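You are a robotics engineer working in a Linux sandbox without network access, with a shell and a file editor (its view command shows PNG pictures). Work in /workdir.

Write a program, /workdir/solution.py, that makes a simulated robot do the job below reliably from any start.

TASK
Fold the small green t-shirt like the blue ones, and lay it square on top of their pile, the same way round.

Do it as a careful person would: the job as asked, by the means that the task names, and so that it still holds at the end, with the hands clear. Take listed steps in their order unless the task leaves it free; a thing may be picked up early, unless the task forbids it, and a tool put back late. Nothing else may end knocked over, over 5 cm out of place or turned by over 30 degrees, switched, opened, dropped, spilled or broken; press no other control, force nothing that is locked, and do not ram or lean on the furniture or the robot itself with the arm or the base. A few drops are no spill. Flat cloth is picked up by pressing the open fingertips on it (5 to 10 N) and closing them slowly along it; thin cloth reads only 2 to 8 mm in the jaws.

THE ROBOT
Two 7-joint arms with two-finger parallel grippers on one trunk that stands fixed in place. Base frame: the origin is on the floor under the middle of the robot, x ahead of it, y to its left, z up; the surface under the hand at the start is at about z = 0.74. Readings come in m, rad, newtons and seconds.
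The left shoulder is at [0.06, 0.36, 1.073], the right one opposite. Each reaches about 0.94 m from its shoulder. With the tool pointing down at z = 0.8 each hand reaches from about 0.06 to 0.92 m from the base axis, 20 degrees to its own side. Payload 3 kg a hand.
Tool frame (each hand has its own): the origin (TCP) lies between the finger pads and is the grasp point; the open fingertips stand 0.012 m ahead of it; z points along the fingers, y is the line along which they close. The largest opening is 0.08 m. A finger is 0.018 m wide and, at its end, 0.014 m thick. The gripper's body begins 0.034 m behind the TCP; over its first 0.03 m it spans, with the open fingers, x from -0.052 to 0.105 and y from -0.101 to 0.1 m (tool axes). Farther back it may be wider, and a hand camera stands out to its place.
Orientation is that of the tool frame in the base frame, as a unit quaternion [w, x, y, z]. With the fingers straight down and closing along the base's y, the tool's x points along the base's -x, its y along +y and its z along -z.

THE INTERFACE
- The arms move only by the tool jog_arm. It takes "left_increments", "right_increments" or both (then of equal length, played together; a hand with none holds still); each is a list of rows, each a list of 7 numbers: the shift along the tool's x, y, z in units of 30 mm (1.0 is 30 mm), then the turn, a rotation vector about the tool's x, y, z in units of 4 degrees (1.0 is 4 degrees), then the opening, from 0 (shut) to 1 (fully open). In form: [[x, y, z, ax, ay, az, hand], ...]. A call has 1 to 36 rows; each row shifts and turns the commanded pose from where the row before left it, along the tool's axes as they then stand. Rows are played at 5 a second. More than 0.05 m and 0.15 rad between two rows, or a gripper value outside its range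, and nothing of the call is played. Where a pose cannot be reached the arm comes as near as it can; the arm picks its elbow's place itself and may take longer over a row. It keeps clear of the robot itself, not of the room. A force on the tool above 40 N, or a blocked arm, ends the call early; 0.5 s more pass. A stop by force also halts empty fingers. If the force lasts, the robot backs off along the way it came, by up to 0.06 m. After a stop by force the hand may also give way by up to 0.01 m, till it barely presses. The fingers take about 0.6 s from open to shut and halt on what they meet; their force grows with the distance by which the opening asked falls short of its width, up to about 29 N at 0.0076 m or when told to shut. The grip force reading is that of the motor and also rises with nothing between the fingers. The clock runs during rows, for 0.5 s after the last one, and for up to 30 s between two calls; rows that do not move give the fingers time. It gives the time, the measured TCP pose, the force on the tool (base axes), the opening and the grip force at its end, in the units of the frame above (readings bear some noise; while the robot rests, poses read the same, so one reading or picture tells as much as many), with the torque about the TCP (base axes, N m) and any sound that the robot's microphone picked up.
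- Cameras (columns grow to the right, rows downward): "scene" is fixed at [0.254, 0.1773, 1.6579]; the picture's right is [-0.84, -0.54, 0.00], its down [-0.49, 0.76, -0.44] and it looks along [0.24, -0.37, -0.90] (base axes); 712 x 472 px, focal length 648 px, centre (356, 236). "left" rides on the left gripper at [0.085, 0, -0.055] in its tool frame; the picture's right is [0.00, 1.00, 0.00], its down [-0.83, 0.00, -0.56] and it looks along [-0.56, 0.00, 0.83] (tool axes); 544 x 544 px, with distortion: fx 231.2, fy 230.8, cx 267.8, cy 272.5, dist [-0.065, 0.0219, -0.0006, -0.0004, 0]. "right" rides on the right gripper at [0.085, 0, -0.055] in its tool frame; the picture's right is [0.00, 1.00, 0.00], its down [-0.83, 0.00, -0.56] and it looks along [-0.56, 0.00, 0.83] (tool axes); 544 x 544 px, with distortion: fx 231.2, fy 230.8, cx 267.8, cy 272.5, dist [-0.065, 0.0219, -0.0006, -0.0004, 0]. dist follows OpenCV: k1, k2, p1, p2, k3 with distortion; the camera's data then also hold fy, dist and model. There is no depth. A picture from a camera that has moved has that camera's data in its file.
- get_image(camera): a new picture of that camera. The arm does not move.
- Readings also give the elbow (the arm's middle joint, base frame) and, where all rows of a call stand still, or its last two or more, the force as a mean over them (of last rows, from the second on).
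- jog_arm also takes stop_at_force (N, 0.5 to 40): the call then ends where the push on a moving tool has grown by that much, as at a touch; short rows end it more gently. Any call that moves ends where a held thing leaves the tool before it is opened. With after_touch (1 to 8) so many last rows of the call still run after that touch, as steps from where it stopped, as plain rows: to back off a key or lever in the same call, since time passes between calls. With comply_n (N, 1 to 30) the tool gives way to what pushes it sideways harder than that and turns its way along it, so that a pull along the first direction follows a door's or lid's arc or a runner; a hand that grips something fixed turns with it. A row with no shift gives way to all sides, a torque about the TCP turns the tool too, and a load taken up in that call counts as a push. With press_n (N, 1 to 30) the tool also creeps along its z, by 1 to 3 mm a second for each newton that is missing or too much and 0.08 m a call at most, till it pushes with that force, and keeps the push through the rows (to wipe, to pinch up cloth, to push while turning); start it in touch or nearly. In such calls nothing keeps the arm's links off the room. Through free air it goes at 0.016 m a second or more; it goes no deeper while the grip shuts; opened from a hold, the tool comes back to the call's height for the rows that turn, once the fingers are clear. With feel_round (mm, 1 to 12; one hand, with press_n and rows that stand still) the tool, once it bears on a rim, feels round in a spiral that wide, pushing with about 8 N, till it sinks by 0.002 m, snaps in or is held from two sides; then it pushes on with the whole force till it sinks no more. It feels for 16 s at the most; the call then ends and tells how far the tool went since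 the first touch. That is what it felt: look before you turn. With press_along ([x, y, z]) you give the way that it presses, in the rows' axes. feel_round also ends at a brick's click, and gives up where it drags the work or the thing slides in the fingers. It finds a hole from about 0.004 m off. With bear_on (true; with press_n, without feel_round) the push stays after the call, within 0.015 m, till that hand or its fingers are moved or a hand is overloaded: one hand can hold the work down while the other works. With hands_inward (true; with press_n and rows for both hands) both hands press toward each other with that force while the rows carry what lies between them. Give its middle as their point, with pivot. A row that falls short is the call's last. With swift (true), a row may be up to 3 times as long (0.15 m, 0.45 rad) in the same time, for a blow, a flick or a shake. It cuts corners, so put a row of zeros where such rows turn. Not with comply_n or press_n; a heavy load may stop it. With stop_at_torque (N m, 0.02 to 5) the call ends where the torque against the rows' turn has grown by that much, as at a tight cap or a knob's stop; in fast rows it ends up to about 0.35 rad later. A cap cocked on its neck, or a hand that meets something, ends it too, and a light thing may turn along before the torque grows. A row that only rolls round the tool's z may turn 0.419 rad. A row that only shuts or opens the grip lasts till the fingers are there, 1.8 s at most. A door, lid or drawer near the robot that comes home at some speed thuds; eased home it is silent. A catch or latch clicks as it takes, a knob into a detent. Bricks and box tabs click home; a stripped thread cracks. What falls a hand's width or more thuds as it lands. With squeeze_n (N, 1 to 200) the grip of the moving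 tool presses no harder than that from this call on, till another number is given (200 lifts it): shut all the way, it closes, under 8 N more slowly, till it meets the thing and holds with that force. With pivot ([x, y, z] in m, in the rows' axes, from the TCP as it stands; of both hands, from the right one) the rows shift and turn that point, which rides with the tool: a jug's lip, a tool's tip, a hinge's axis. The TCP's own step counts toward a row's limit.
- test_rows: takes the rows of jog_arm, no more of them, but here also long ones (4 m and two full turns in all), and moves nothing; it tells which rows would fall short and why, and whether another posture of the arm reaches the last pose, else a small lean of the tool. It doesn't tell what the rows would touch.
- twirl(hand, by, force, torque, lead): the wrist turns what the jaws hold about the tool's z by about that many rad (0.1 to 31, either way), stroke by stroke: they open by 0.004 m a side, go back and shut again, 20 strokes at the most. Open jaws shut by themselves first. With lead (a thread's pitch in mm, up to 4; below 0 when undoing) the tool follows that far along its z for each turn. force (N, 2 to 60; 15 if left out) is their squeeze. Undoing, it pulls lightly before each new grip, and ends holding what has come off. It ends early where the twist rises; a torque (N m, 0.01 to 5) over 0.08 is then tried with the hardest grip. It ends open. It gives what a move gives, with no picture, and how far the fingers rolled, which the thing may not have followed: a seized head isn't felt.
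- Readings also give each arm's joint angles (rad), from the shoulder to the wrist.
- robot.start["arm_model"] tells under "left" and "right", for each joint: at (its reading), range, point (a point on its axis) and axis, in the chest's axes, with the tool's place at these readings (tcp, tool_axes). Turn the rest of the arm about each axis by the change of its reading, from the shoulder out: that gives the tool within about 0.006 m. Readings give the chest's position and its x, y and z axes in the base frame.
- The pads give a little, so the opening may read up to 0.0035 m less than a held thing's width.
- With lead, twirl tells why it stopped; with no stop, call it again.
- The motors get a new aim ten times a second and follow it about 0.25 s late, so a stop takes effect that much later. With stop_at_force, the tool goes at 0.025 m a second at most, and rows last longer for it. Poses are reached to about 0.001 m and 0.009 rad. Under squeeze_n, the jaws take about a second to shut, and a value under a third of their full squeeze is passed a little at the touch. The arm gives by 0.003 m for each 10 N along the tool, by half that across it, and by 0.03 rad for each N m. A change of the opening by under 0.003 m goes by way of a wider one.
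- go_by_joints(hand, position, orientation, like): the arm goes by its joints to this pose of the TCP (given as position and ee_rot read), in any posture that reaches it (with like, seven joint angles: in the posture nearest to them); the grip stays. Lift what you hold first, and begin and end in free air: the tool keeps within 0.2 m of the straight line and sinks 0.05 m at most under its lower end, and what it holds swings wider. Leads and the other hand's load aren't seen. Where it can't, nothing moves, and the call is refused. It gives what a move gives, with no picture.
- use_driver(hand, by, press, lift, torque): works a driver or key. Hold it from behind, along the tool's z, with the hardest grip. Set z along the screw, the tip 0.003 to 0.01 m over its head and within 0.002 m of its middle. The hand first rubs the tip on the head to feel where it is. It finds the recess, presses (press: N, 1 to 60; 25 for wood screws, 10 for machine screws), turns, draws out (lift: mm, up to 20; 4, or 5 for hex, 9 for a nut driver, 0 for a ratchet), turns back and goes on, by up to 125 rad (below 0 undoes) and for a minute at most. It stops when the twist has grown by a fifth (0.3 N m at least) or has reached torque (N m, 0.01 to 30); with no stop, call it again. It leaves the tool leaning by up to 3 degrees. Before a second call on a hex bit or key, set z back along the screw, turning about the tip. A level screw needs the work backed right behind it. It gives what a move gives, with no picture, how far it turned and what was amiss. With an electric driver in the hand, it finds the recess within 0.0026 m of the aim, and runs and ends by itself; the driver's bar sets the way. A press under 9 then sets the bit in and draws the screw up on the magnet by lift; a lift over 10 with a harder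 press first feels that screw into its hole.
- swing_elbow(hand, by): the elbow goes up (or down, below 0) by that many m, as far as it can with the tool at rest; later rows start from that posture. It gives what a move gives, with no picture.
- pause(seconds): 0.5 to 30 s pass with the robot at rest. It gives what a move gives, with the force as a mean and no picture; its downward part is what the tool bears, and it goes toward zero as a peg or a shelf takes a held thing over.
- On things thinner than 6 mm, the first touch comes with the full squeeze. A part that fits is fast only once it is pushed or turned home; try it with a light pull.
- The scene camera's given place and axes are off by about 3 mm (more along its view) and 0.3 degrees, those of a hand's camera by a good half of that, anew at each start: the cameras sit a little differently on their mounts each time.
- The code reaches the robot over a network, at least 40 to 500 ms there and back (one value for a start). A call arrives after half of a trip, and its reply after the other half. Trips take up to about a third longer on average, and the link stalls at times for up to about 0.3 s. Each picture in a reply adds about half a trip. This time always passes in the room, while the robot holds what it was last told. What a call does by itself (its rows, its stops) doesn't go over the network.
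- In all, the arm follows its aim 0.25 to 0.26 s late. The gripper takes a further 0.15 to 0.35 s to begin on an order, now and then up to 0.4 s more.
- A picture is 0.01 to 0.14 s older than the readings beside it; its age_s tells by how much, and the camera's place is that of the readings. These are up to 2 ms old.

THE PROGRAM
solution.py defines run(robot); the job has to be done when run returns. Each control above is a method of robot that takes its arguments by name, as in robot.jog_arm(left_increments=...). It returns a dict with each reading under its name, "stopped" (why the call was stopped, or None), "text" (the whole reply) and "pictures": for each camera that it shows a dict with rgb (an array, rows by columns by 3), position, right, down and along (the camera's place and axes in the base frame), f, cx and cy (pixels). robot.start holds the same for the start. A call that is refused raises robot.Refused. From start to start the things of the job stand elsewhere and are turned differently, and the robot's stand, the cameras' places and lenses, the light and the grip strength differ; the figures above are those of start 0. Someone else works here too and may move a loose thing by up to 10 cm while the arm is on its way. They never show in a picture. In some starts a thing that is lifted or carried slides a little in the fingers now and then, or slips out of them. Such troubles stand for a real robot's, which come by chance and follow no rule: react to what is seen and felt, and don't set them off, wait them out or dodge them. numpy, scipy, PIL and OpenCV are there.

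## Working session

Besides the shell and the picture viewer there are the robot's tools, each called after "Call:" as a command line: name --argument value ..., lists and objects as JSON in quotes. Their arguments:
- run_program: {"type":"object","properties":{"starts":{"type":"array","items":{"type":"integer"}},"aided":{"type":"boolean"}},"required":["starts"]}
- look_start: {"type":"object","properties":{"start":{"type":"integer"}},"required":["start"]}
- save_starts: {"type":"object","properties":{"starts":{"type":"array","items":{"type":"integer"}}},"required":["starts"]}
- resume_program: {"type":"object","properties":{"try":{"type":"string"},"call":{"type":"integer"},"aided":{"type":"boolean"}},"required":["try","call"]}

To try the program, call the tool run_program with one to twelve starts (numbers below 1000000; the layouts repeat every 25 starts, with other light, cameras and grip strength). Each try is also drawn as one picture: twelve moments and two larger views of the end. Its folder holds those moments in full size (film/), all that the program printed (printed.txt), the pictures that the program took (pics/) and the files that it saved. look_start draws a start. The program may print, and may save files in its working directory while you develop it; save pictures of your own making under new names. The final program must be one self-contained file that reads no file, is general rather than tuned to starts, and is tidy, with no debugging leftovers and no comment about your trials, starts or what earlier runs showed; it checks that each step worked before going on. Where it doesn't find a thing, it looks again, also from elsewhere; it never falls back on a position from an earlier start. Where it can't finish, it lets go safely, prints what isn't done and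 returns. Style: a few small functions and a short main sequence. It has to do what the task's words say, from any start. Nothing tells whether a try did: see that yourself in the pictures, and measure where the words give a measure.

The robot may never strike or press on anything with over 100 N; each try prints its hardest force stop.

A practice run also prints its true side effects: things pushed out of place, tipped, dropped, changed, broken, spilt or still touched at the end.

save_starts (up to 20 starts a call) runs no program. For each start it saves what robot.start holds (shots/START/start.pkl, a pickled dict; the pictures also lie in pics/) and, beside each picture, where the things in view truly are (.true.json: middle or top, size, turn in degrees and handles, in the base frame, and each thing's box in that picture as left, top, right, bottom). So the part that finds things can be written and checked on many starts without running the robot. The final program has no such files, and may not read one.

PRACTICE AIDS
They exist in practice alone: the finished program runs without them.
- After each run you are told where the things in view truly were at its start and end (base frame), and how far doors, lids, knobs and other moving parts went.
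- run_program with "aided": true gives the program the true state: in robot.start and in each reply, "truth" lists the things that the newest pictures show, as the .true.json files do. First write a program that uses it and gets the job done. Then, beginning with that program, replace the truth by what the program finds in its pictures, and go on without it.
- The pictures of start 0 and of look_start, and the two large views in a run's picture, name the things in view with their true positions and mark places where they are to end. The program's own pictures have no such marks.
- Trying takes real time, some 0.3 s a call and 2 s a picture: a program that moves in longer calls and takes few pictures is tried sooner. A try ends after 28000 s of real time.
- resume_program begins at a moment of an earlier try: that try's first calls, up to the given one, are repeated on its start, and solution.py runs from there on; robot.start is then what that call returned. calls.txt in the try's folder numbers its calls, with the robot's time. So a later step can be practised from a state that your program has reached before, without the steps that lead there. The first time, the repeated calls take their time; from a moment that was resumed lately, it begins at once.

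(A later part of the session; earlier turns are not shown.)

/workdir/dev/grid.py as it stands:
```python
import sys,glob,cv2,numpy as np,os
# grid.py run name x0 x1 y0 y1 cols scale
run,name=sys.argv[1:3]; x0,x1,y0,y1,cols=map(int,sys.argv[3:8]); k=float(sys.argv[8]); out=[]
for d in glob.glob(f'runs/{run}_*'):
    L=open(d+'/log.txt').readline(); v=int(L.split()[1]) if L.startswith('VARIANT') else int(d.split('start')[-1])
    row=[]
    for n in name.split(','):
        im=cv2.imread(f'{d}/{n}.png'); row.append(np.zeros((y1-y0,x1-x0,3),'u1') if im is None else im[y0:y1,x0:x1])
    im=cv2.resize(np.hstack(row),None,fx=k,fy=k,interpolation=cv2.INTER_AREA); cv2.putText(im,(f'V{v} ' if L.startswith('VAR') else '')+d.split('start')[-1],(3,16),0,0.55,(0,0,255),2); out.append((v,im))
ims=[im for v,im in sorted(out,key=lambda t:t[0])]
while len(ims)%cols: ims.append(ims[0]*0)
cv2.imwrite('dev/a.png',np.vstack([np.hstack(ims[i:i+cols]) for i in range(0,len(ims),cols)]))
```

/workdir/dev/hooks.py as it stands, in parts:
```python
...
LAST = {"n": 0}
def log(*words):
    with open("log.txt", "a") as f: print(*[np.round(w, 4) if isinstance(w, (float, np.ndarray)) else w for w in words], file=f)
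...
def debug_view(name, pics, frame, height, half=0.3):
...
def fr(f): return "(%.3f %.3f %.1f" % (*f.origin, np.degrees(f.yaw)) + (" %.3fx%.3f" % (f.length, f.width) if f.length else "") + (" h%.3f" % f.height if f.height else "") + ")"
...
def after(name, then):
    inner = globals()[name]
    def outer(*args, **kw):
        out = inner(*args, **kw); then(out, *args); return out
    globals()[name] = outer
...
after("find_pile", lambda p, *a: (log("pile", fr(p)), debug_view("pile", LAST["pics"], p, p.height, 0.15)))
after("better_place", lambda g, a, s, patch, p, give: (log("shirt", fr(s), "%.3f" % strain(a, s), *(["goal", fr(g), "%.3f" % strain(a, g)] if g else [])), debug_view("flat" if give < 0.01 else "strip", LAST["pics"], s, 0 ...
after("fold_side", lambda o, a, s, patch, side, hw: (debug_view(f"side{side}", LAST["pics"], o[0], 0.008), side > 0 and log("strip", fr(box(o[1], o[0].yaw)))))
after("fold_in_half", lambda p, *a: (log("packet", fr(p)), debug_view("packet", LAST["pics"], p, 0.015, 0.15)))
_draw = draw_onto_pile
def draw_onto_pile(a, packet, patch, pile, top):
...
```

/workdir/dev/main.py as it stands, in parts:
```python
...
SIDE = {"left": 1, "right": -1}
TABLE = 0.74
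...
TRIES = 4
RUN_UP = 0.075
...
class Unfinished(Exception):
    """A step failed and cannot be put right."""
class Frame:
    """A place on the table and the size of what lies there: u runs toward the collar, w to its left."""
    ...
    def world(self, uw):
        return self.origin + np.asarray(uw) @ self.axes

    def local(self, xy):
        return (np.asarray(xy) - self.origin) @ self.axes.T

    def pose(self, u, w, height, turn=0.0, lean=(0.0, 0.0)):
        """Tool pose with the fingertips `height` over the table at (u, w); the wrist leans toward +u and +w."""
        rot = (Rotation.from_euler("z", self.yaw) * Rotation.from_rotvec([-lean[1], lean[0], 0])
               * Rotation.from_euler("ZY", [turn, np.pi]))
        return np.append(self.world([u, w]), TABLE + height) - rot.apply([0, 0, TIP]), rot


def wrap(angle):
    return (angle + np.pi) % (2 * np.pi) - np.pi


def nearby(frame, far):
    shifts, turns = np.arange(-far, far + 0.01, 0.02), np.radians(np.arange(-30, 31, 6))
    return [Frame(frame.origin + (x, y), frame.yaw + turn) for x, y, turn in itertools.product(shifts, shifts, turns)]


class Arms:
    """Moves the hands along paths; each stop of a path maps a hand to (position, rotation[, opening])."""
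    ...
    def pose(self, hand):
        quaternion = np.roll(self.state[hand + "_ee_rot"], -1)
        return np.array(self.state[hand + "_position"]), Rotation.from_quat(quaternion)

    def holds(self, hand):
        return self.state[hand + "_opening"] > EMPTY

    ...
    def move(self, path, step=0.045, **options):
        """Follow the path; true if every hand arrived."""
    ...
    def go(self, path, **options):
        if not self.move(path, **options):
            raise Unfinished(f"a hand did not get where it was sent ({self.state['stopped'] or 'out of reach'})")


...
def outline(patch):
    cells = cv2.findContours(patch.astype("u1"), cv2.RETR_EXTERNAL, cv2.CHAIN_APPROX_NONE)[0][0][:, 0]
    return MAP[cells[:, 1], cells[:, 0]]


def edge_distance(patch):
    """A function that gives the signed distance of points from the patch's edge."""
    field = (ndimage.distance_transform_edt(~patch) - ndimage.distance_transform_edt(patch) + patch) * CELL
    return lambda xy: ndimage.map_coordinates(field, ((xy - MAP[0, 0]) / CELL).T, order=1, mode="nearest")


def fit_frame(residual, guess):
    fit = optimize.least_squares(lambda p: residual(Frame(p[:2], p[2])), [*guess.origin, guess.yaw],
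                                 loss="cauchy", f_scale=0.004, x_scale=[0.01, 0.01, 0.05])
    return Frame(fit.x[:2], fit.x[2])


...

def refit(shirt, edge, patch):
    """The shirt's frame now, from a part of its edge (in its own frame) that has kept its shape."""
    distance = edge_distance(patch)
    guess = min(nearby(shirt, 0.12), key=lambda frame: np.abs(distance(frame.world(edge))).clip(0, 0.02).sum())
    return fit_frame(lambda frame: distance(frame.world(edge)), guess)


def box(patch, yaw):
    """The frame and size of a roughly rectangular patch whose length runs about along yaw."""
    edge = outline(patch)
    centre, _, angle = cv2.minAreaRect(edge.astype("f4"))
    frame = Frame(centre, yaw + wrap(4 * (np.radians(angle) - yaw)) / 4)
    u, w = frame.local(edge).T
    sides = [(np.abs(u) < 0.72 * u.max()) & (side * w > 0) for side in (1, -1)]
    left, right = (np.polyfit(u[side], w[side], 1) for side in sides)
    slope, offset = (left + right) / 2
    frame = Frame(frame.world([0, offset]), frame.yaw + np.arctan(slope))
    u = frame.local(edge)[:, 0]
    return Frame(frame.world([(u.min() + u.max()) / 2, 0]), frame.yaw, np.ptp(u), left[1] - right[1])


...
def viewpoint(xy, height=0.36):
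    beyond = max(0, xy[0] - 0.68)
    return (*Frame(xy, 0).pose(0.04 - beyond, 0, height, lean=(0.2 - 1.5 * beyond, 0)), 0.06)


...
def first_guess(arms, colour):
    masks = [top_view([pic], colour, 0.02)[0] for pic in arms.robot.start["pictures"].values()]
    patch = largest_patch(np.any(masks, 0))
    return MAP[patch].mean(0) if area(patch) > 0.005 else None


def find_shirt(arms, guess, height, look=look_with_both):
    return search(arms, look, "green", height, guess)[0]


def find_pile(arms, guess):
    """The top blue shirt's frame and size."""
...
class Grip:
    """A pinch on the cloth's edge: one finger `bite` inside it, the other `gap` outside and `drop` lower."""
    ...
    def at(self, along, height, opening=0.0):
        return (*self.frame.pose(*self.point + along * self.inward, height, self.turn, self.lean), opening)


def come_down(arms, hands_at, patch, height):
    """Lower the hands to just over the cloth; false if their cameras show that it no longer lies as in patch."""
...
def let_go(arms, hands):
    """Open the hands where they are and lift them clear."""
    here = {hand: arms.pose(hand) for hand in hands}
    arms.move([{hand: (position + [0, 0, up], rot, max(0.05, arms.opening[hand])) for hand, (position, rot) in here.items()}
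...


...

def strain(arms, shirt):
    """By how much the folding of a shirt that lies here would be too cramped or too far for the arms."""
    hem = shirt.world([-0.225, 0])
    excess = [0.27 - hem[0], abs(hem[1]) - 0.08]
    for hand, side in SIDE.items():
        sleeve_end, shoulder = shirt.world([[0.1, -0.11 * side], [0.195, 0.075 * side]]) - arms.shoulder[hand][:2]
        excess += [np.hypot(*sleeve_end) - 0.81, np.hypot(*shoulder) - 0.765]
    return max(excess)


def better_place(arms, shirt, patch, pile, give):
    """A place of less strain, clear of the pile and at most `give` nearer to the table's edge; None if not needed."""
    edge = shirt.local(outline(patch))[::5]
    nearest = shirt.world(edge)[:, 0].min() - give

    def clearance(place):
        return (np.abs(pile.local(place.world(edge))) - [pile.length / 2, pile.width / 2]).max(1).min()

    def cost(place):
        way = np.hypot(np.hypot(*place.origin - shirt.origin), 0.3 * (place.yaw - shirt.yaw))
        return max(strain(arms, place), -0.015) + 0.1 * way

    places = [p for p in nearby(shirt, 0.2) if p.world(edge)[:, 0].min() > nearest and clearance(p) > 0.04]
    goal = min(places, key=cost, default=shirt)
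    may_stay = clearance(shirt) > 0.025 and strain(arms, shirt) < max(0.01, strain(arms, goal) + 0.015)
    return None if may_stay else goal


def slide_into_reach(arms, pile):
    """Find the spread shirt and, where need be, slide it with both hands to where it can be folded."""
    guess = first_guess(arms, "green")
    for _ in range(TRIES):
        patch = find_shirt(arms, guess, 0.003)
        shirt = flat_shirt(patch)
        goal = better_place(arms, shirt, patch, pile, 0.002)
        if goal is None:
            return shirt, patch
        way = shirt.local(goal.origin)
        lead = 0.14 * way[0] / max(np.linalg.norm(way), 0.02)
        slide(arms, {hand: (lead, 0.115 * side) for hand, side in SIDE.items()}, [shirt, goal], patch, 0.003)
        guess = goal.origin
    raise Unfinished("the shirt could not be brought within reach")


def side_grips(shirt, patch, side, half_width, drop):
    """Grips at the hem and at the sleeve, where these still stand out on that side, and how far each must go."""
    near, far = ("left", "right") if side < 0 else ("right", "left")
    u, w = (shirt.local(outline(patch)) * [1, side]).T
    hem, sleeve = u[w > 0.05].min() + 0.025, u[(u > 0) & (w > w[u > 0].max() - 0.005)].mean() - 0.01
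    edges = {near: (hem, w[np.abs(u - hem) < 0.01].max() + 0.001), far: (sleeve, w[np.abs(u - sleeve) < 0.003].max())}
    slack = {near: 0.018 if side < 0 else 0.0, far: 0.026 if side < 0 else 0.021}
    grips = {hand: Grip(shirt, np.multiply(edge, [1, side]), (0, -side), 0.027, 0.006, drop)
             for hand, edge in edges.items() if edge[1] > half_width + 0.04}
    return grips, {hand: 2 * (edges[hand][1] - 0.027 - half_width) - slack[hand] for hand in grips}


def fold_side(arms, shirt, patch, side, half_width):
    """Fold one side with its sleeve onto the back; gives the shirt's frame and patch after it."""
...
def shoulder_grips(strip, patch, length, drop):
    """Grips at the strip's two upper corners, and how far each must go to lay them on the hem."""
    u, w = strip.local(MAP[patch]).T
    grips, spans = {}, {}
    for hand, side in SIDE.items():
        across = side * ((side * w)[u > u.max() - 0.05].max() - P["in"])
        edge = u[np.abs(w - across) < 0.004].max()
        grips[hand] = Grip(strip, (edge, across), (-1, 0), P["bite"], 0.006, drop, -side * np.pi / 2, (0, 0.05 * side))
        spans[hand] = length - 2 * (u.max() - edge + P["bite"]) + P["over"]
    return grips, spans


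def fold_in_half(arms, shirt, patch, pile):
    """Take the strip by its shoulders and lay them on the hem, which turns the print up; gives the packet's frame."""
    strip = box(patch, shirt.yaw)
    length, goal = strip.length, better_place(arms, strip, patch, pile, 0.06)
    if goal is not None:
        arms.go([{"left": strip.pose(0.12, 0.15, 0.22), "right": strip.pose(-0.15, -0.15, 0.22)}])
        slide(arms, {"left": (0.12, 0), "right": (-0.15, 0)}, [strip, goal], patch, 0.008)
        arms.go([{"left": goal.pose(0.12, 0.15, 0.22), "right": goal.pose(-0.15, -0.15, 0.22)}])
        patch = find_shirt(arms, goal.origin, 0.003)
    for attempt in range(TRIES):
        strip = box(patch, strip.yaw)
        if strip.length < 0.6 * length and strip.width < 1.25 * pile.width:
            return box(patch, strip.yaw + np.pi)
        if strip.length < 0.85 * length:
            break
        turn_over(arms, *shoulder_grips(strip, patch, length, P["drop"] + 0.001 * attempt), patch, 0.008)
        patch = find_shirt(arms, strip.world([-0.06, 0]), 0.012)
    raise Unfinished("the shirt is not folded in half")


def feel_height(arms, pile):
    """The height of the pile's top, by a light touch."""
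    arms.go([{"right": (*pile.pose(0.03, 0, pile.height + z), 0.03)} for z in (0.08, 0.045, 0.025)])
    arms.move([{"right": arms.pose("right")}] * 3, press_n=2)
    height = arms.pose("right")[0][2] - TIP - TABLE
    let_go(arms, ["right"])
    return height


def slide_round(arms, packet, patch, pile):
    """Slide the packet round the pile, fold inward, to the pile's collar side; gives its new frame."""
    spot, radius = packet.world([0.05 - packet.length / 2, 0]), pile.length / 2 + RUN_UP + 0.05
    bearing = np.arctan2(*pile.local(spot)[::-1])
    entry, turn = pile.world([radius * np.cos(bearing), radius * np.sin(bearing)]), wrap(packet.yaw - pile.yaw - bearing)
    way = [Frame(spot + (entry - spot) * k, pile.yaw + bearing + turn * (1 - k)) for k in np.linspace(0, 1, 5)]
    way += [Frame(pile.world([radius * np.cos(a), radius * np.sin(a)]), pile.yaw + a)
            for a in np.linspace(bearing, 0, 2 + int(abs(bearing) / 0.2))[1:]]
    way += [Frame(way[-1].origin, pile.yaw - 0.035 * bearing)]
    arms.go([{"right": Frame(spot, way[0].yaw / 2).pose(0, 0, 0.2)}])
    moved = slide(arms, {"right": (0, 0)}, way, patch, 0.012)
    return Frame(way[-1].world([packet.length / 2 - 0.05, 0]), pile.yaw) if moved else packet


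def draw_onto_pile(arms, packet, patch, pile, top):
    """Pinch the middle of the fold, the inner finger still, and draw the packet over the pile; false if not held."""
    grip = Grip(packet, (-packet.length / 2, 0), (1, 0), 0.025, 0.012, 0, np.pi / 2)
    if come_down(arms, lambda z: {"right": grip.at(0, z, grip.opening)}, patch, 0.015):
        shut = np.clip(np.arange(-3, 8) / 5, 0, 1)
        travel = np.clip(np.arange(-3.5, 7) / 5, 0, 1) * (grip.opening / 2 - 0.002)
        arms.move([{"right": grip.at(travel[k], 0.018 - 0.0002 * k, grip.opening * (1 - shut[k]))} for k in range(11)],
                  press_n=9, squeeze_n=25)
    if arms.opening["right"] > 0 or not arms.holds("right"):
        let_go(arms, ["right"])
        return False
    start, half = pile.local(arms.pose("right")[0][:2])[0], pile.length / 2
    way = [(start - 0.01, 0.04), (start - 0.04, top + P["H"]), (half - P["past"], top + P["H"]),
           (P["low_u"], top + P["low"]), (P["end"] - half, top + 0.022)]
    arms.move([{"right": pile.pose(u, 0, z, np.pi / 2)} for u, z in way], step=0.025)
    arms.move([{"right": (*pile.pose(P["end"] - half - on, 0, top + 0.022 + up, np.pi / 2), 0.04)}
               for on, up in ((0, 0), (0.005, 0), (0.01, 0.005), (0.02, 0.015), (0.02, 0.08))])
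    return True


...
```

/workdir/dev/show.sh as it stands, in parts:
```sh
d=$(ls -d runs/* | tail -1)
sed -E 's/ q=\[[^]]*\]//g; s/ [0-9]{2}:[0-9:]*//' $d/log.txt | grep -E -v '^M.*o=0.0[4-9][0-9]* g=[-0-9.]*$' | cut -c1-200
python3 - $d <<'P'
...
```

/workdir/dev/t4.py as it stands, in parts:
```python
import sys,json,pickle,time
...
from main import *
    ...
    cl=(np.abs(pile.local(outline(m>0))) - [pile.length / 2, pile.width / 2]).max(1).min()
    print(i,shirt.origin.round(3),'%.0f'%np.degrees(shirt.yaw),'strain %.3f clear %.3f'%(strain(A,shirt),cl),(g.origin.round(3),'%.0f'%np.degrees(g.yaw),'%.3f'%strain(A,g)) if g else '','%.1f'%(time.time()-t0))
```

View /workdir/dev/a.png

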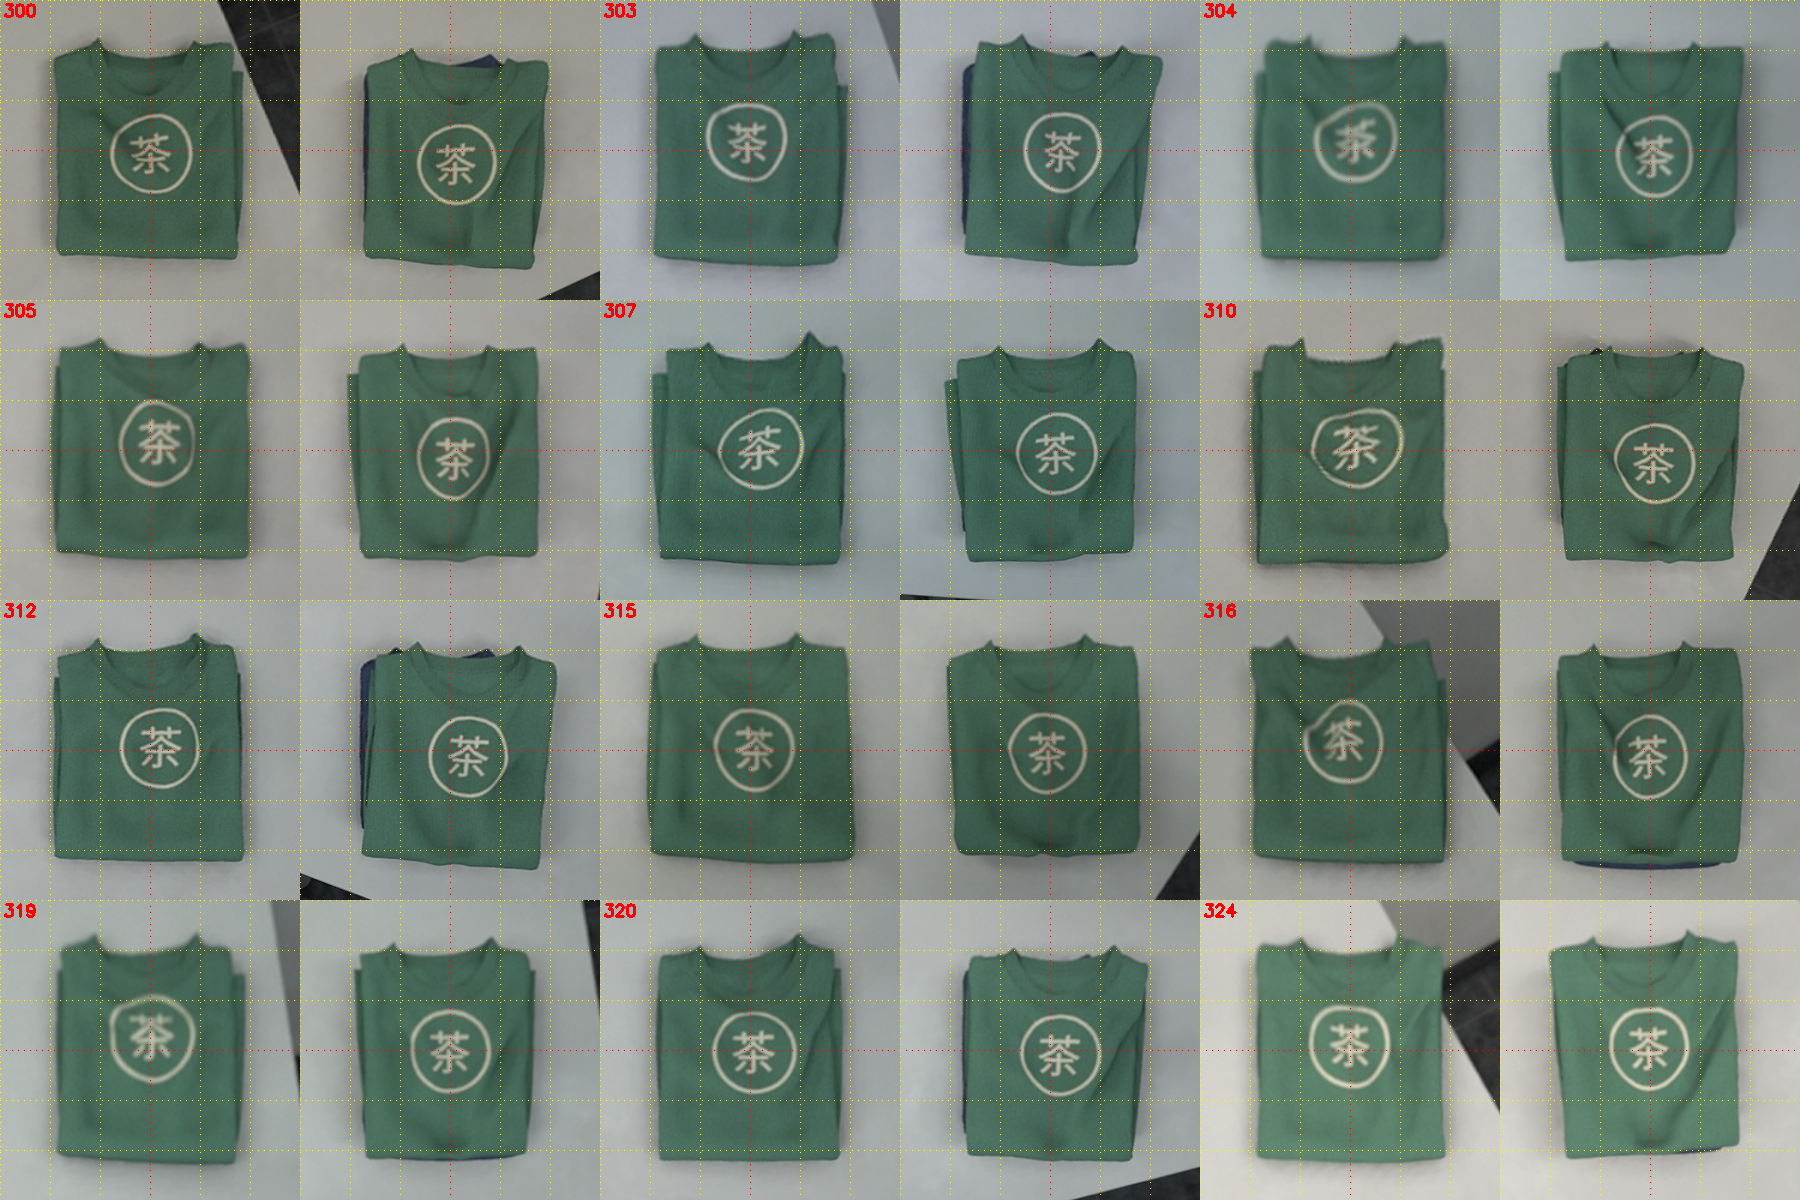

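```bash
cd /workdir; grep -h "feel_height" runs/016_*/log.txt | sed -E 's/ [0-9]{2}:[0-9:]*//; s/ q=\[[^]]*\]//g' | cut -c1-130 | head -8; echo; grep -H -E "draw_onto_pile" runs/016_*/log.txt | sed -E 's/ [0-9]{2}:[0-9:]*//; s/ q=\[[^]]*\]//g; s/runs.016_//; s/.log.txt:M draw_onto_pile//' | cut -c1-130 | awk 'NR%3==2'; echo; cat runs/016_start316/calls.txt | tail -22 | tr '\n' ';'; python3 dev/grid.py 016 side1 190 410 50 560 12 0.72
```

```text
M feel_height:472 t=99.1 | r [0.4448, -0.41, 0.8097] F[-0.6, -1.0, 0.8] o=0.0299 g=0.1
M feel_height:473 t=100.3 | r [0.4454, -0.4103, 0.8084] F[-1.1, 0.1, -0.9] o=0.0299 g=0.0
M feel_height:472 t=108.3 | r [0.5539, -0.3408, 0.8077] F[0.7, 0.0, -0.2] o=0.0302 g=0.1
M feel_height:473 t=109.8 | r [0.554, -0.3411, 0.8051] F[-0.5, 0.1, 0.0] o=0.0302 g=0.0
M feel_height:472 t=111.8 | r [0.6003, -0.5263, 0.8118] F[0.0, 0.6, 0.2] o=0.0299 g=0.2
M feel_height:473 t=113.3 | r [0.6001, -0.5268, 0.8091] F[-0.3, -0.1, 0.3] o=0.0299 g=0.0
M feel_height:472 t=92.5 | r [0.5111, -0.3777, 0.8129] F[1.0, -1.2, 0.7] o=0.0297 g=0.0
M feel_height:473 t=93.7 | r [0.5108, -0.3777, 0.8101] F[0.4, -0.6, 0.2] o=0.0297 g=0.1

start300:507 t=148.2 | r [0.3355, -0.359, 0.8267] F[-0.1, 0.2, -0.4] o=0.0044 g=22.3
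start303:507 t=163.3 | r [0.4372, -0.299, 0.8247] F[1.2, -0.6, -0.2] o=0.0041 g=30.8
start304:507 t=173.3 | r [0.4739, -0.5072, 0.8275] F[0.4, -0.4, 0.5] o=0.0037 g=23.1
start305:507 t=140.7 | r [0.3857, -0.3986, 0.8276] F[-0.6, 0.8, 0.4] o=0.0036 g=22.8
start307:507 t=175.9 | r [0.3993, -0.375, 0.8309] F[0.3, 0.2, -0.5] o=0.0037 g=25.4
start310:507 t=182.0 | r [0.5747, -0.406, 0.8289] F[0.5, -1.0, -0.3] o=0.0033 g=27.0
start312:507 t=149.8 | r [0.3259, -0.3993, 0.8227] F[-0.8, 0.6, 0.1] o=0.0036 g=22.0
start315:507 t=151.0 | r [0.4137, -0.5946, 0.8305] F[-0.3, 0.7, 0.3] o=0.0033 g=21.1
start316:507 t=164.4 | r [0.5543, -0.2994, 0.8193] F[0.1, -0.4, 0.0] o=0.0036 g=28.1
start319:507 t=144.5 | r [0.458, -0.3931, 0.8306] F[1.0, -0.2, -0.1] o=0.0034 g=25.7
start320:507 t=151.4 | r [0.3035, -0.3629, 0.8301] F[0.0, 0.1, -1.3] o=0.0035 g=21.2
start324:507 t=157.9 | r [0.4467, -0.3531, 0.8241] F[0.1, 0.2, -0.4] o=0.0032 g=23.9

77 128.3 s jog_arm;78 136.2 s jog_arm;79 141.0 s jog_arm;80 142.8 s jog_arm;81 145.5 s jog_arm;82 145.7 s get_image;83 147.2 s jog_arm;84 147.3 s get_image;85 150.4 s jog_arm;86 150.5 s get_image;87 152.6 s jog_arm;88 152.7 s get_image;89 155.6 s jog_arm;90 155.7 s get_image;91 157.3 s jog_arm;92 160.2 s jog_arm;93 164.4 s jog_arm;94 167.1 s jog_arm;95 169.3 s jog_arm;96 169.4 s get_image;97 170.7 s jog_arm;98 170.9 s get_image;
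```

View /workdir/dev/a.png

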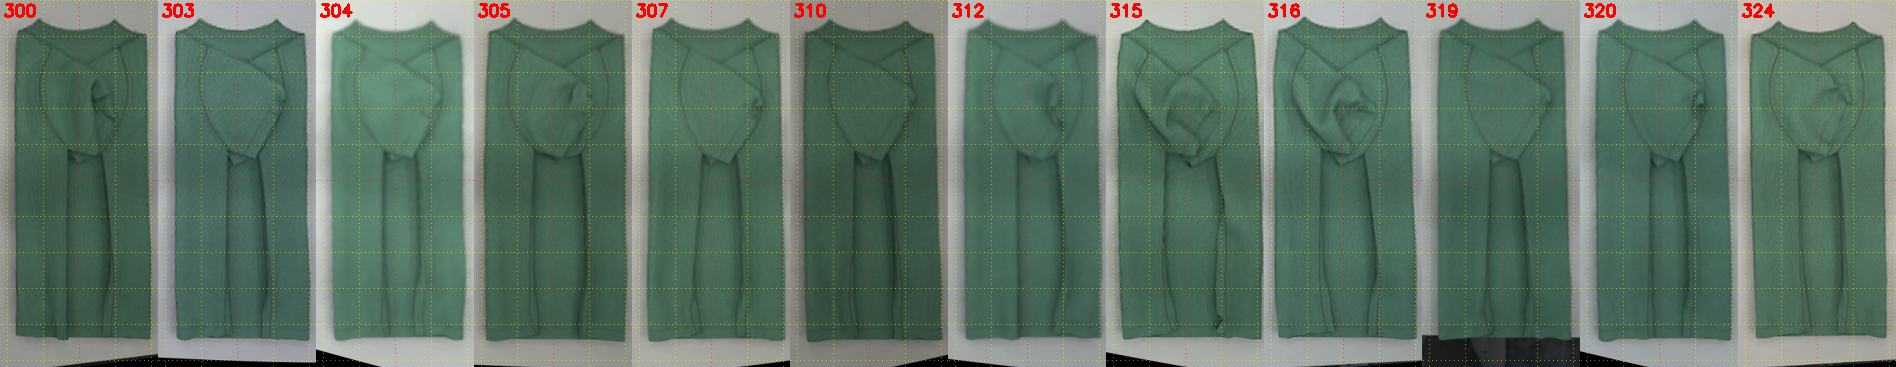

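View /workdir/runs/016_start310/film.png

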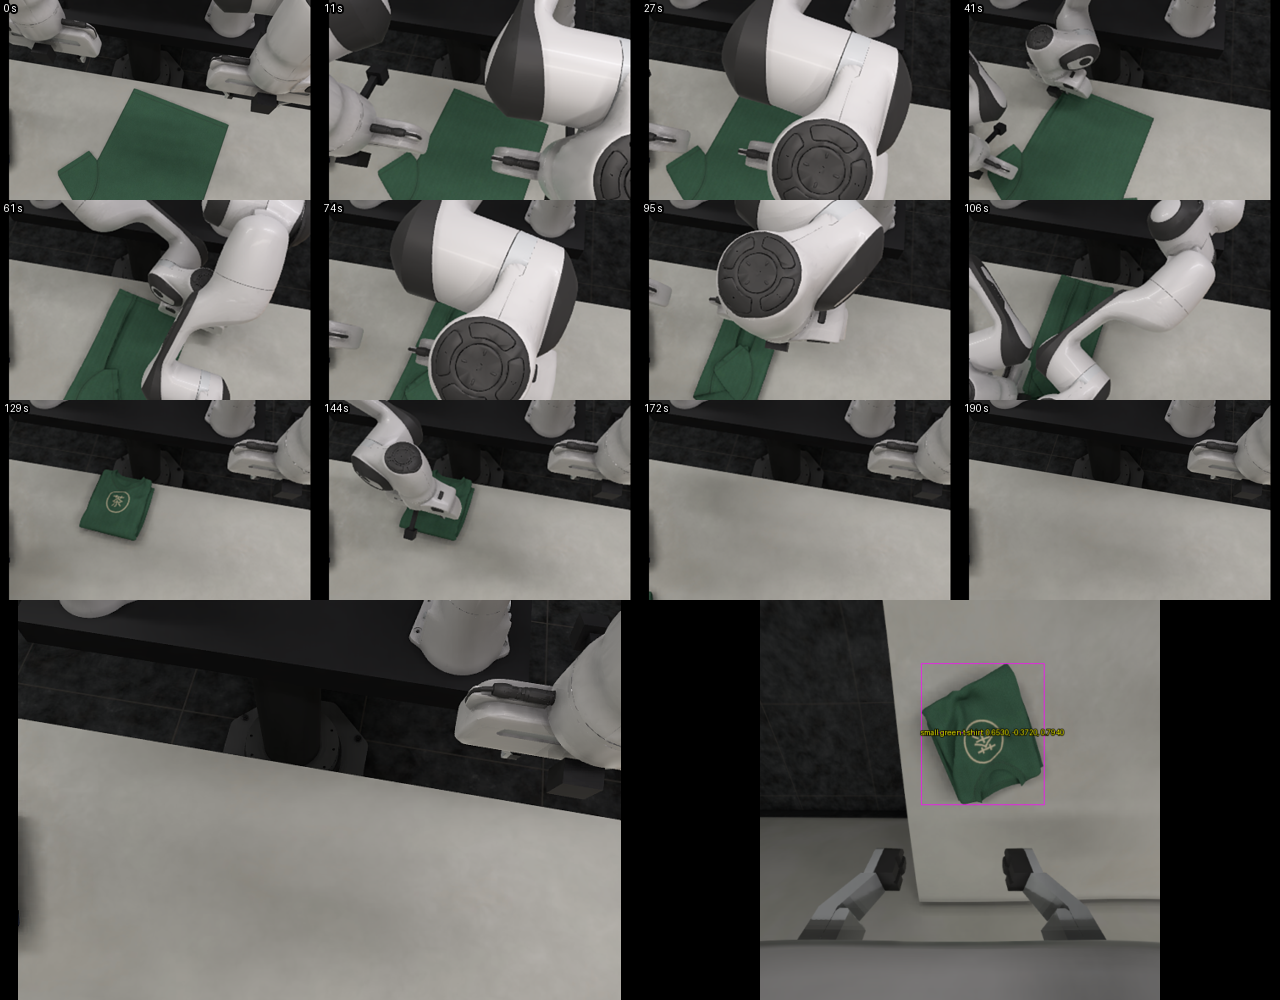

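```bash
cd /workdir; python3 -c "
import json
for t in json.load(open('shots/0/pics/000_scene.true.json'))['things']: print({k:v for k,v in t.items() if k!='corners'})"
python3 - <<'EOF'
s = open('/workdir/dev/main.py').read()
def cut(s, a, b, new): return s[:s.index(a)] + new + s[s.index(b):]
s = cut(s, 'def refit(', 'def box(', '''def refit(shirt, edge, patch):
    """The shirt's frame now, from a part of its edge (in its own frame) that should have kept its shape."""
    distance = edge_distance(patch)

    def misfit(frame):
        return np.abs(distance(frame.world(edge))).clip(0, 0.02).mean()

    shirt = fit_frame(lambda frame: distance(frame.world(edge)), min(nearby(shirt, 0.12), key=misfit))
    if misfit(shirt) > 0.01:
        raise Unfinished("the shirt no longer lies flat")
    return shirt


''')
s = cut(s, 'def strain(', 'def slide_into_reach(', '''def strain(arms, shirt):
    """By how much each part of the folding would be too cramped or too far for the arms, with the shirt here."""
    hem = shirt.world([-0.225, 0])
    excess = [0.27 - hem[0], abs(hem[1]) - 0.08]
    for hand, side in SIDE.items():
        sleeve_end, shoulder = shirt.world([[0.1, -0.11 * side], [0.195, 0.075 * side]]) - arms.shoulder[hand][:2]
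        excess += [np.hypot(*sleeve_end) - 0.81, np.hypot(*shoulder) - 0.765]
    return np.array(excess)


def better_place(arms, shirt, patch, pile, give):
    """A place of less strain, clear of the pile and at most `give` nearer to the table's edge; None if not needed."""
    edge = shirt.local(outline(patch))[::5]
    nearest = shirt.world(edge)[:, 0].min() - give

    def clearance(place):
        return (np.abs(pile.local(place.world(edge))) - [pile.length / 2, pile.width / 2]).max(1).min()

    def cost(place):
        way = np.hypot(np.hypot(*place.origin - shirt.origin), 0.3 * (place.yaw - shirt.yaw))
        return np.linalg.norm((strain(arms, place) + 0.015).clip(0)) + 0.1 * way

    places = [p for p in nearby(shirt, 0.2) if p.world(edge)[:, 0].min() > nearest and clearance(p) > 0.04]
    goal = min(places, key=cost, default=shirt)
    worth_it = strain(arms, shirt).max() > 0.01 and cost(goal) < cost(shirt) - 0.012
    return goal if worth_it or clearance(shirt) < 0.025 else None


''')
s = cut(s, 'def feel_height(', 'def slide_round(', '')
s = s[:s.index('def draw_onto_pile(')] + '''def pinch_fold(arms, packet, patch, height):
    """Pinch the middle of the fold with the inner finger still, so that the halves stay even; true if it is held."""
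    grip = Grip(packet, (-packet.length / 2, 0), (1, 0), 0.025, 0.012, 0, np.pi / 2)
    if not come_down(arms, lambda z: {"right": grip.at(0, z, grip.opening)}, patch, height):
        return False
    steps = np.arange(11)
    travel = np.clip((steps - 3.5) / 5, 0, 1) * (grip.opening / 2 - 0.002)
    opening = np.clip((8 - steps) / 5, 0, 1) * grip.opening
    arms.move([{"right": grip.at(travel[k], height + 0.003 - 0.0002 * k, opening[k])} for k in steps],
              press_n=9, squeeze_n=25)
    return arms.holds("right")


def draw_onto_pile(arms, packet, pile):
    """Draw the packet by its fold over the pile and let it go; gives the place where it should lie now."""
    def hand_at(u, height, opening=0.0):
        return {"right": (*pile.pose(u, 0, height, np.pi / 2), opening)}

    position = arms.pose("right")[0]
    start, end = pile.local(position[:2])[0], 0.019 - pile.length / 2
    over = [(pile.length / 2 + 0.05, 0.08), (pile.length / 2 - 0.03, 0.08), (0, 0.052), (end, 0.04)]
    way = [hand_at(start - 0.01, position[2] - TABLE + 0.024)]
    way += [hand_at(u, pile.height + z) for u, z in over if u < start - 0.015]
    held = arms.move(way, step=0.025) and arms.holds("right")
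    fold = arms.pose("right")[0][:2]
    if held:
        arms.move([hand_at(end - on, pile.height + 0.04 + up, 0.04)
                   for on, up in ((0, 0), (0.005, 0), (0.01, 0.005), (0.02, 0.015), (0.02, 0.08))])
    else:
        let_go(arms, ["right"])
    return Frame(fold + pile.axes[0] * (packet.length / 2 - 0.015), pile.yaw)


def lay_on_pile(arms, packet, pile):
    """Bring the packet to the pile's collar side and draw it on, till it is seen to lie square on top."""
    arms.go([{"left": viewpoint(np.array([0.45, 0.4]))}])
    for _ in range(2 * TRIES):
        apart = np.hypot(*packet.origin - pile.origin)
        height = 0.015 + pile.height * (apart < pile.length - 0.025)
        patch = find_shirt(arms, packet.origin, height, look_with_right)
        packet = box(patch, packet.yaw)
        if apart > pile.length + 0.03:
            pile = find_pile(arms, pile.origin)
        off, turn = pile.local(packet.origin), abs(wrap(packet.yaw - pile.yaw))
        fold = pile.local(packet.world([-packet.length / 2, 0])) - [pile.length / 2 + RUN_UP, 0]
        on_pile = np.hypot(*off) < pile.length - 0.025
        if np.hypot(*off) < 0.025 and turn < 0.17:
            return
        if on_pile and off[0] < 0.02:
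            raise Unfinished("the folded shirt lies askew on the pile")
        if not on_pile and (np.abs(fold).max() > 0.02 or turn > 0.15):
            packet = slide_round(arms, packet, patch, pile)
        elif pinch_fold(arms, packet, patch, height + 0.01 * on_pile):
            packet = draw_onto_pile(arms, packet, pile)
        else:
            let_go(arms, ["right"])
    raise Unfinished("the folded shirt is not on the pile")


def run(robot):
    arms = Arms(robot)
    try:
        pile = find_pile(arms, first_guess(arms, "blue"))
        shirt, patch = slide_into_reach(arms, pile)
        for side in (-1, 1):
            shirt, patch = fold_side(arms, shirt, patch, side, pile.width / 2)
        packet = fold_in_half(arms, shirt, patch, pile)
        lay_on_pile(arms, packet, pile)
        print("The green shirt lies folded on the pile.")
    except (Unfinished, robot.Refused) as problem:
        let_go(arms, SIDE)
        print("Not done:", problem)
'''
s = s.replace('P["in"]', '0.016').replace('P["bite"]', '0.03').replace('P["over"]', '0.016').replace('P["drop"]', '0.0035')
s = s.replace(s[s.index("P = {"):s.index("CELL = ")], "")
s = s.replace("slack = {near: 0.018 if side < 0 else 0.0, far: 0.026 if side < 0 else 0.021}", "slack = {near: 0.013 if side < 0 else -0.003, far: 0.022 if side < 0 else 0.019}")
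open('/workdir/dev/main.py','w').write(s)
h = open('/workdir/dev/hooks.py').read()
h = h[:h.index('_draw = draw_onto_pile')]
h = h.replace('strain(a, s), *', 'strain(a, s).max(), *').replace('strain(a, g)]', 'strain(a, g).max()]')
h += '''after("find_pile", lambda p, *a: LAST.update(pile=p))
after("find_shirt", lambda p, *a: LAST.update(green=LAST["pics"], patch=p))
after("refit", lambda f, s, edge, patch: log("misfit %.4f" % np.abs(edge_distance(patch)(f.world(edge))).clip(0, 0.02).mean()))
_pf = pinch_fold
def pinch_fold(a, packet, patch, height):
    pile = LAST["pile"]
    log("pushed", fr(packet), "off", pile.local(packet.world([-packet.length / 2, 0])) - [pile.length / 2, 0], "%.1f" % np.degrees(wrap(packet.yaw - pile.yaw)))
    debug_view("pushed", LAST["green"], packet, height, 0.15)
    return _pf(a, packet, patch, height)
_lay = lay_on_pile
def lay_on_pile(a, packet, pile):
    try: _lay(a, packet, pile)
    except Unfinished as e: log("UNFINISHED", e); raise
    finally:
        pile = LAST["pile"]; top = box(LAST["patch"], pile.yaw)
        log("final", pile.local(top.origin), "%.1f" % np.degrees(wrap(top.yaw - pile.yaw)), "%.3fx%.3f" % (top.length, top.width))
        debug_view("final", LAST["green"], pile, pile.height + 0.015, 0.15)
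'''
open('/workdir/dev/hooks.py','w').write(h)
EOF
sed -i 's/strain(A,shirt)/strain(A,shirt).max()/; s/strain(A,g)/strain(A,g).round(3)/; s/.%.3f.%strain(A,g)/strain(A,g)/' dev/t4.py; python3 dev/t4.py | cut -c1-170; cat dev/main.py dev/hooks.py > solution.py; python3 -c "import solution"
```

```text
{'name': 'small green t-shirt', 'centre': [0.496, 0.048, 0.742], 'top_z': 0.748, 'box': [77, 203, 457, 472]}
{'name': 'folded blue t-shirt', 'centre': [0.419, -0.398, 0.771], 'size': [0.189, 0.229, 0.021], 'yaw': -115.0, 'tilt': 0, 'foot_top_z': [0.761, 0.782], 'box': [383, 97, 538, 230]}
{'name': 'folded blue t-shirt', 'centre': [0.428, -0.394, 0.75], 'size': [0.189, 0.229, 0.021], 'yaw': -118.0, 'tilt': 0, 'foot_top_z': [0.738, 0.762], 'box': [378, 129, 527, 235]}
0 [0.485 0.05 ] -8 strain 0.007 clear 0.131  0.4
1 [0.501 0.054] -2 strain -0.006 clear 0.048  0.2
2 [0.532 0.006] -4 strain -0.033 clear 0.081  0.3
3 [0.484 0.131] 8 strain 0.018 clear 0.123 (array([0.524, 0.051]), '2', array([-0.029, -0.038, -0.106, -0.071, -0.043, -0.02 ])) 0.5
4 [ 0.548 -0.023] 15 strain 0.000 clear 0.167  0.5
5 [0.574 0.098] 16 strain 0.081 clear 0.149 (array([0.554, 0.018]), '-2', array([-0.059, -0.055, -0.065, -0.022, -0.041, -0.017])) 0.5
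6 [0.499 0.072] -2 strain -0.001 clear 0.024  0.4
7 [0.616 0.093] -19 strain 0.088 clear 0.083 (array([0.576, 0.013]), '-1', array([-0.081, -0.061, -0.044, -0.   , -0.027,  0.002])) 0.5
8 [0.532 0.047] 16 strain 0.018 clear 0.127 (array([0.512, 0.047]), '4', array([-0.018, -0.048, -0.113, -0.085, -0.054, -0.027])) 0.4
9 [0.465 0.037] -2 strain 0.029 clear 0.042 (array([0.525, 0.037]), '-2', array([-0.031, -0.037, -0.098, -0.056, -0.051, -0.035])) 0.2
10 [0.649 0.183] -12 strain 0.151 clear 0.137 (array([0.629, 0.083]), '-0', array([-0.134,  0.004, -0.037,  0.026,  0.058,  0.083])) 0.3
11 [ 0.534 -0.025] 3 strain -0.035 clear 0.134  0.3
12 [0.448 0.116] 2 strain 0.047 clear 0.090 (array([0.508, 0.056]), '8', array([-0.015, -0.054, -0.121, -0.102, -0.053, -0.017])) 0.3
13 [0.491 0.005] -6 strain 0.002 clear 0.082  0.2
14 [0.474 0.   ] 2 strain 0.020 clear 0.101 (array([0.514, 0.   ]), '2', array([-0.02 , -0.073, -0.083, -0.061, -0.084, -0.051])) 0.2
15 [ 0.535 -0.073] 16 strain 0.054 clear 0.124 (array([ 0.535, -0.013]), '10', array([-0.043, -0.029, -0.058, -0.059, -0.081, -0.02 ])) 0.3
16 [0.587 0.106] 7 strain 0.073 clear 0.111 (array([0.587, 0.026]), '1', array([-0.092, -0.056, -0.042,  0.   , -0.011,  0.022])) 0.2
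17 [0.516 0.03 ] -11 strain -0.006 clear 0.163  0.3
18 [0.475 0.042] -1 strain 0.019 clear 0.165 (array([0.515, 0.042]), '-1', array([-0.021, -0.035, -0.109, -0.068, -0.055, -0.039])) 0.4
19 [0.544 0.122] 1 strain 0.038 clear 0.197 (array([0.544, 0.022]), '1', array([-0.05 , -0.062, -0.073, -0.038, -0.046, -0.017])) 0.5
20 [0.533 0.006] 14 strain -0.004 clear 0.074  0.5
21 [0.459 0.031] 2 strain 0.036 clear 0.061 (array([0.519, 0.031]), '2', array([-0.024, -0.057, -0.099, -0.069, -0.06 , -0.033])) 0.4
22 [0.526 0.025] 3 strain -0.028 clear 0.191  0.5
23 [0.511 0.073] -6 strain 0.015 clear 0.130 (array([0.511, 0.053]), '0', array([-0.016, -0.029, -0.119, -0.08 , -0.05 , -0.035])) 0.5
24 [0.538 0.095] -9 strain 0.051 clear 0.141 (array([0.538, 0.035]), '-3', array([-0.043, -0.033, -0.088, -0.04 , -0.042, -0.029])) 0.5
```

```bash
cd /workdir; python3 - <<'EOF'
s = open('/workdir/dev/main.py').read()
s = s.replace("slack = {near: 0.013 if side < 0 else -0.003, far: 0.022 if side < 0 else 0.019}", "slack = {near: 0.018 if side < 0 else 0.0, far: 0.026 if side < 0 else 0.021}")
s = s.replace("- edge + 0.03) + 0.016", "- edge + 0.03) + 0.018")
open('/workdir/dev/main.py','w').write(s)
EOF
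grep -n "0.018" dev/main.py; cat dev/main.py dev/hooks.py > solution.py; python3 -c "import solution"
```

```text
364:                   for on, up in ((0, 0), (0.009, 0), (0.018, 0.005), (0.035, 0.015), (0.04, 0.08))])
420:    slack = {near: 0.018 if side < 0 else 0.0, far: 0.026 if side < 0 else 0.021}
451:        spans[hand] = length - 2 * (u.max() - edge + 0.03) + 0.018
```

Call:
run_program --starts '[410,401,402,406,408,411,413,414,417,418,421,422]'

```text
start 410: the simulator could not run this start; take another

start 401: the simulator could not run this start; take another

start 402: the simulator could not run this start; take another

start 406: the simulator could not run this start; take another

start 408: the simulator could not run this start; take another

start 411: the simulator could not run this start; take another

start 413: the simulator could not run this start; take another

start 414: the simulator could not run this start; take another

start 417: the simulator could not run this start; take another

start 418: the simulator could not run this start; take another

start 421: the simulator could not run this start; take another

start 422: the simulator could not run this start; take another
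```

```bash
cd /workdir; ls runs | tail -14; ls -la runs/017* 2>/dev/null | head -20; df -h /workdir /tmp | cat; du -sh runs; free -g | head -2; uptime
```

```text
015_start323
015_start324
016_start300
016_start303
016_start304
016_start305
016_start307
016_start310
016_start312
016_start315
016_start316
016_start319
016_start320
016_start324
Filesystem      Size  Used Avail Use% Mounted on
/dev/vda        252G  2.7G   79G   4% /
/dev/vda        252G  2.7G   79G   4% /
1.2G	runs
               total        used        free      shared  buff/cache   available
Mem:               3           0           3           0           0           3
 22:08:46 up  4:32,  0 users,  load average: 0.12, 0.14, 0.20
```

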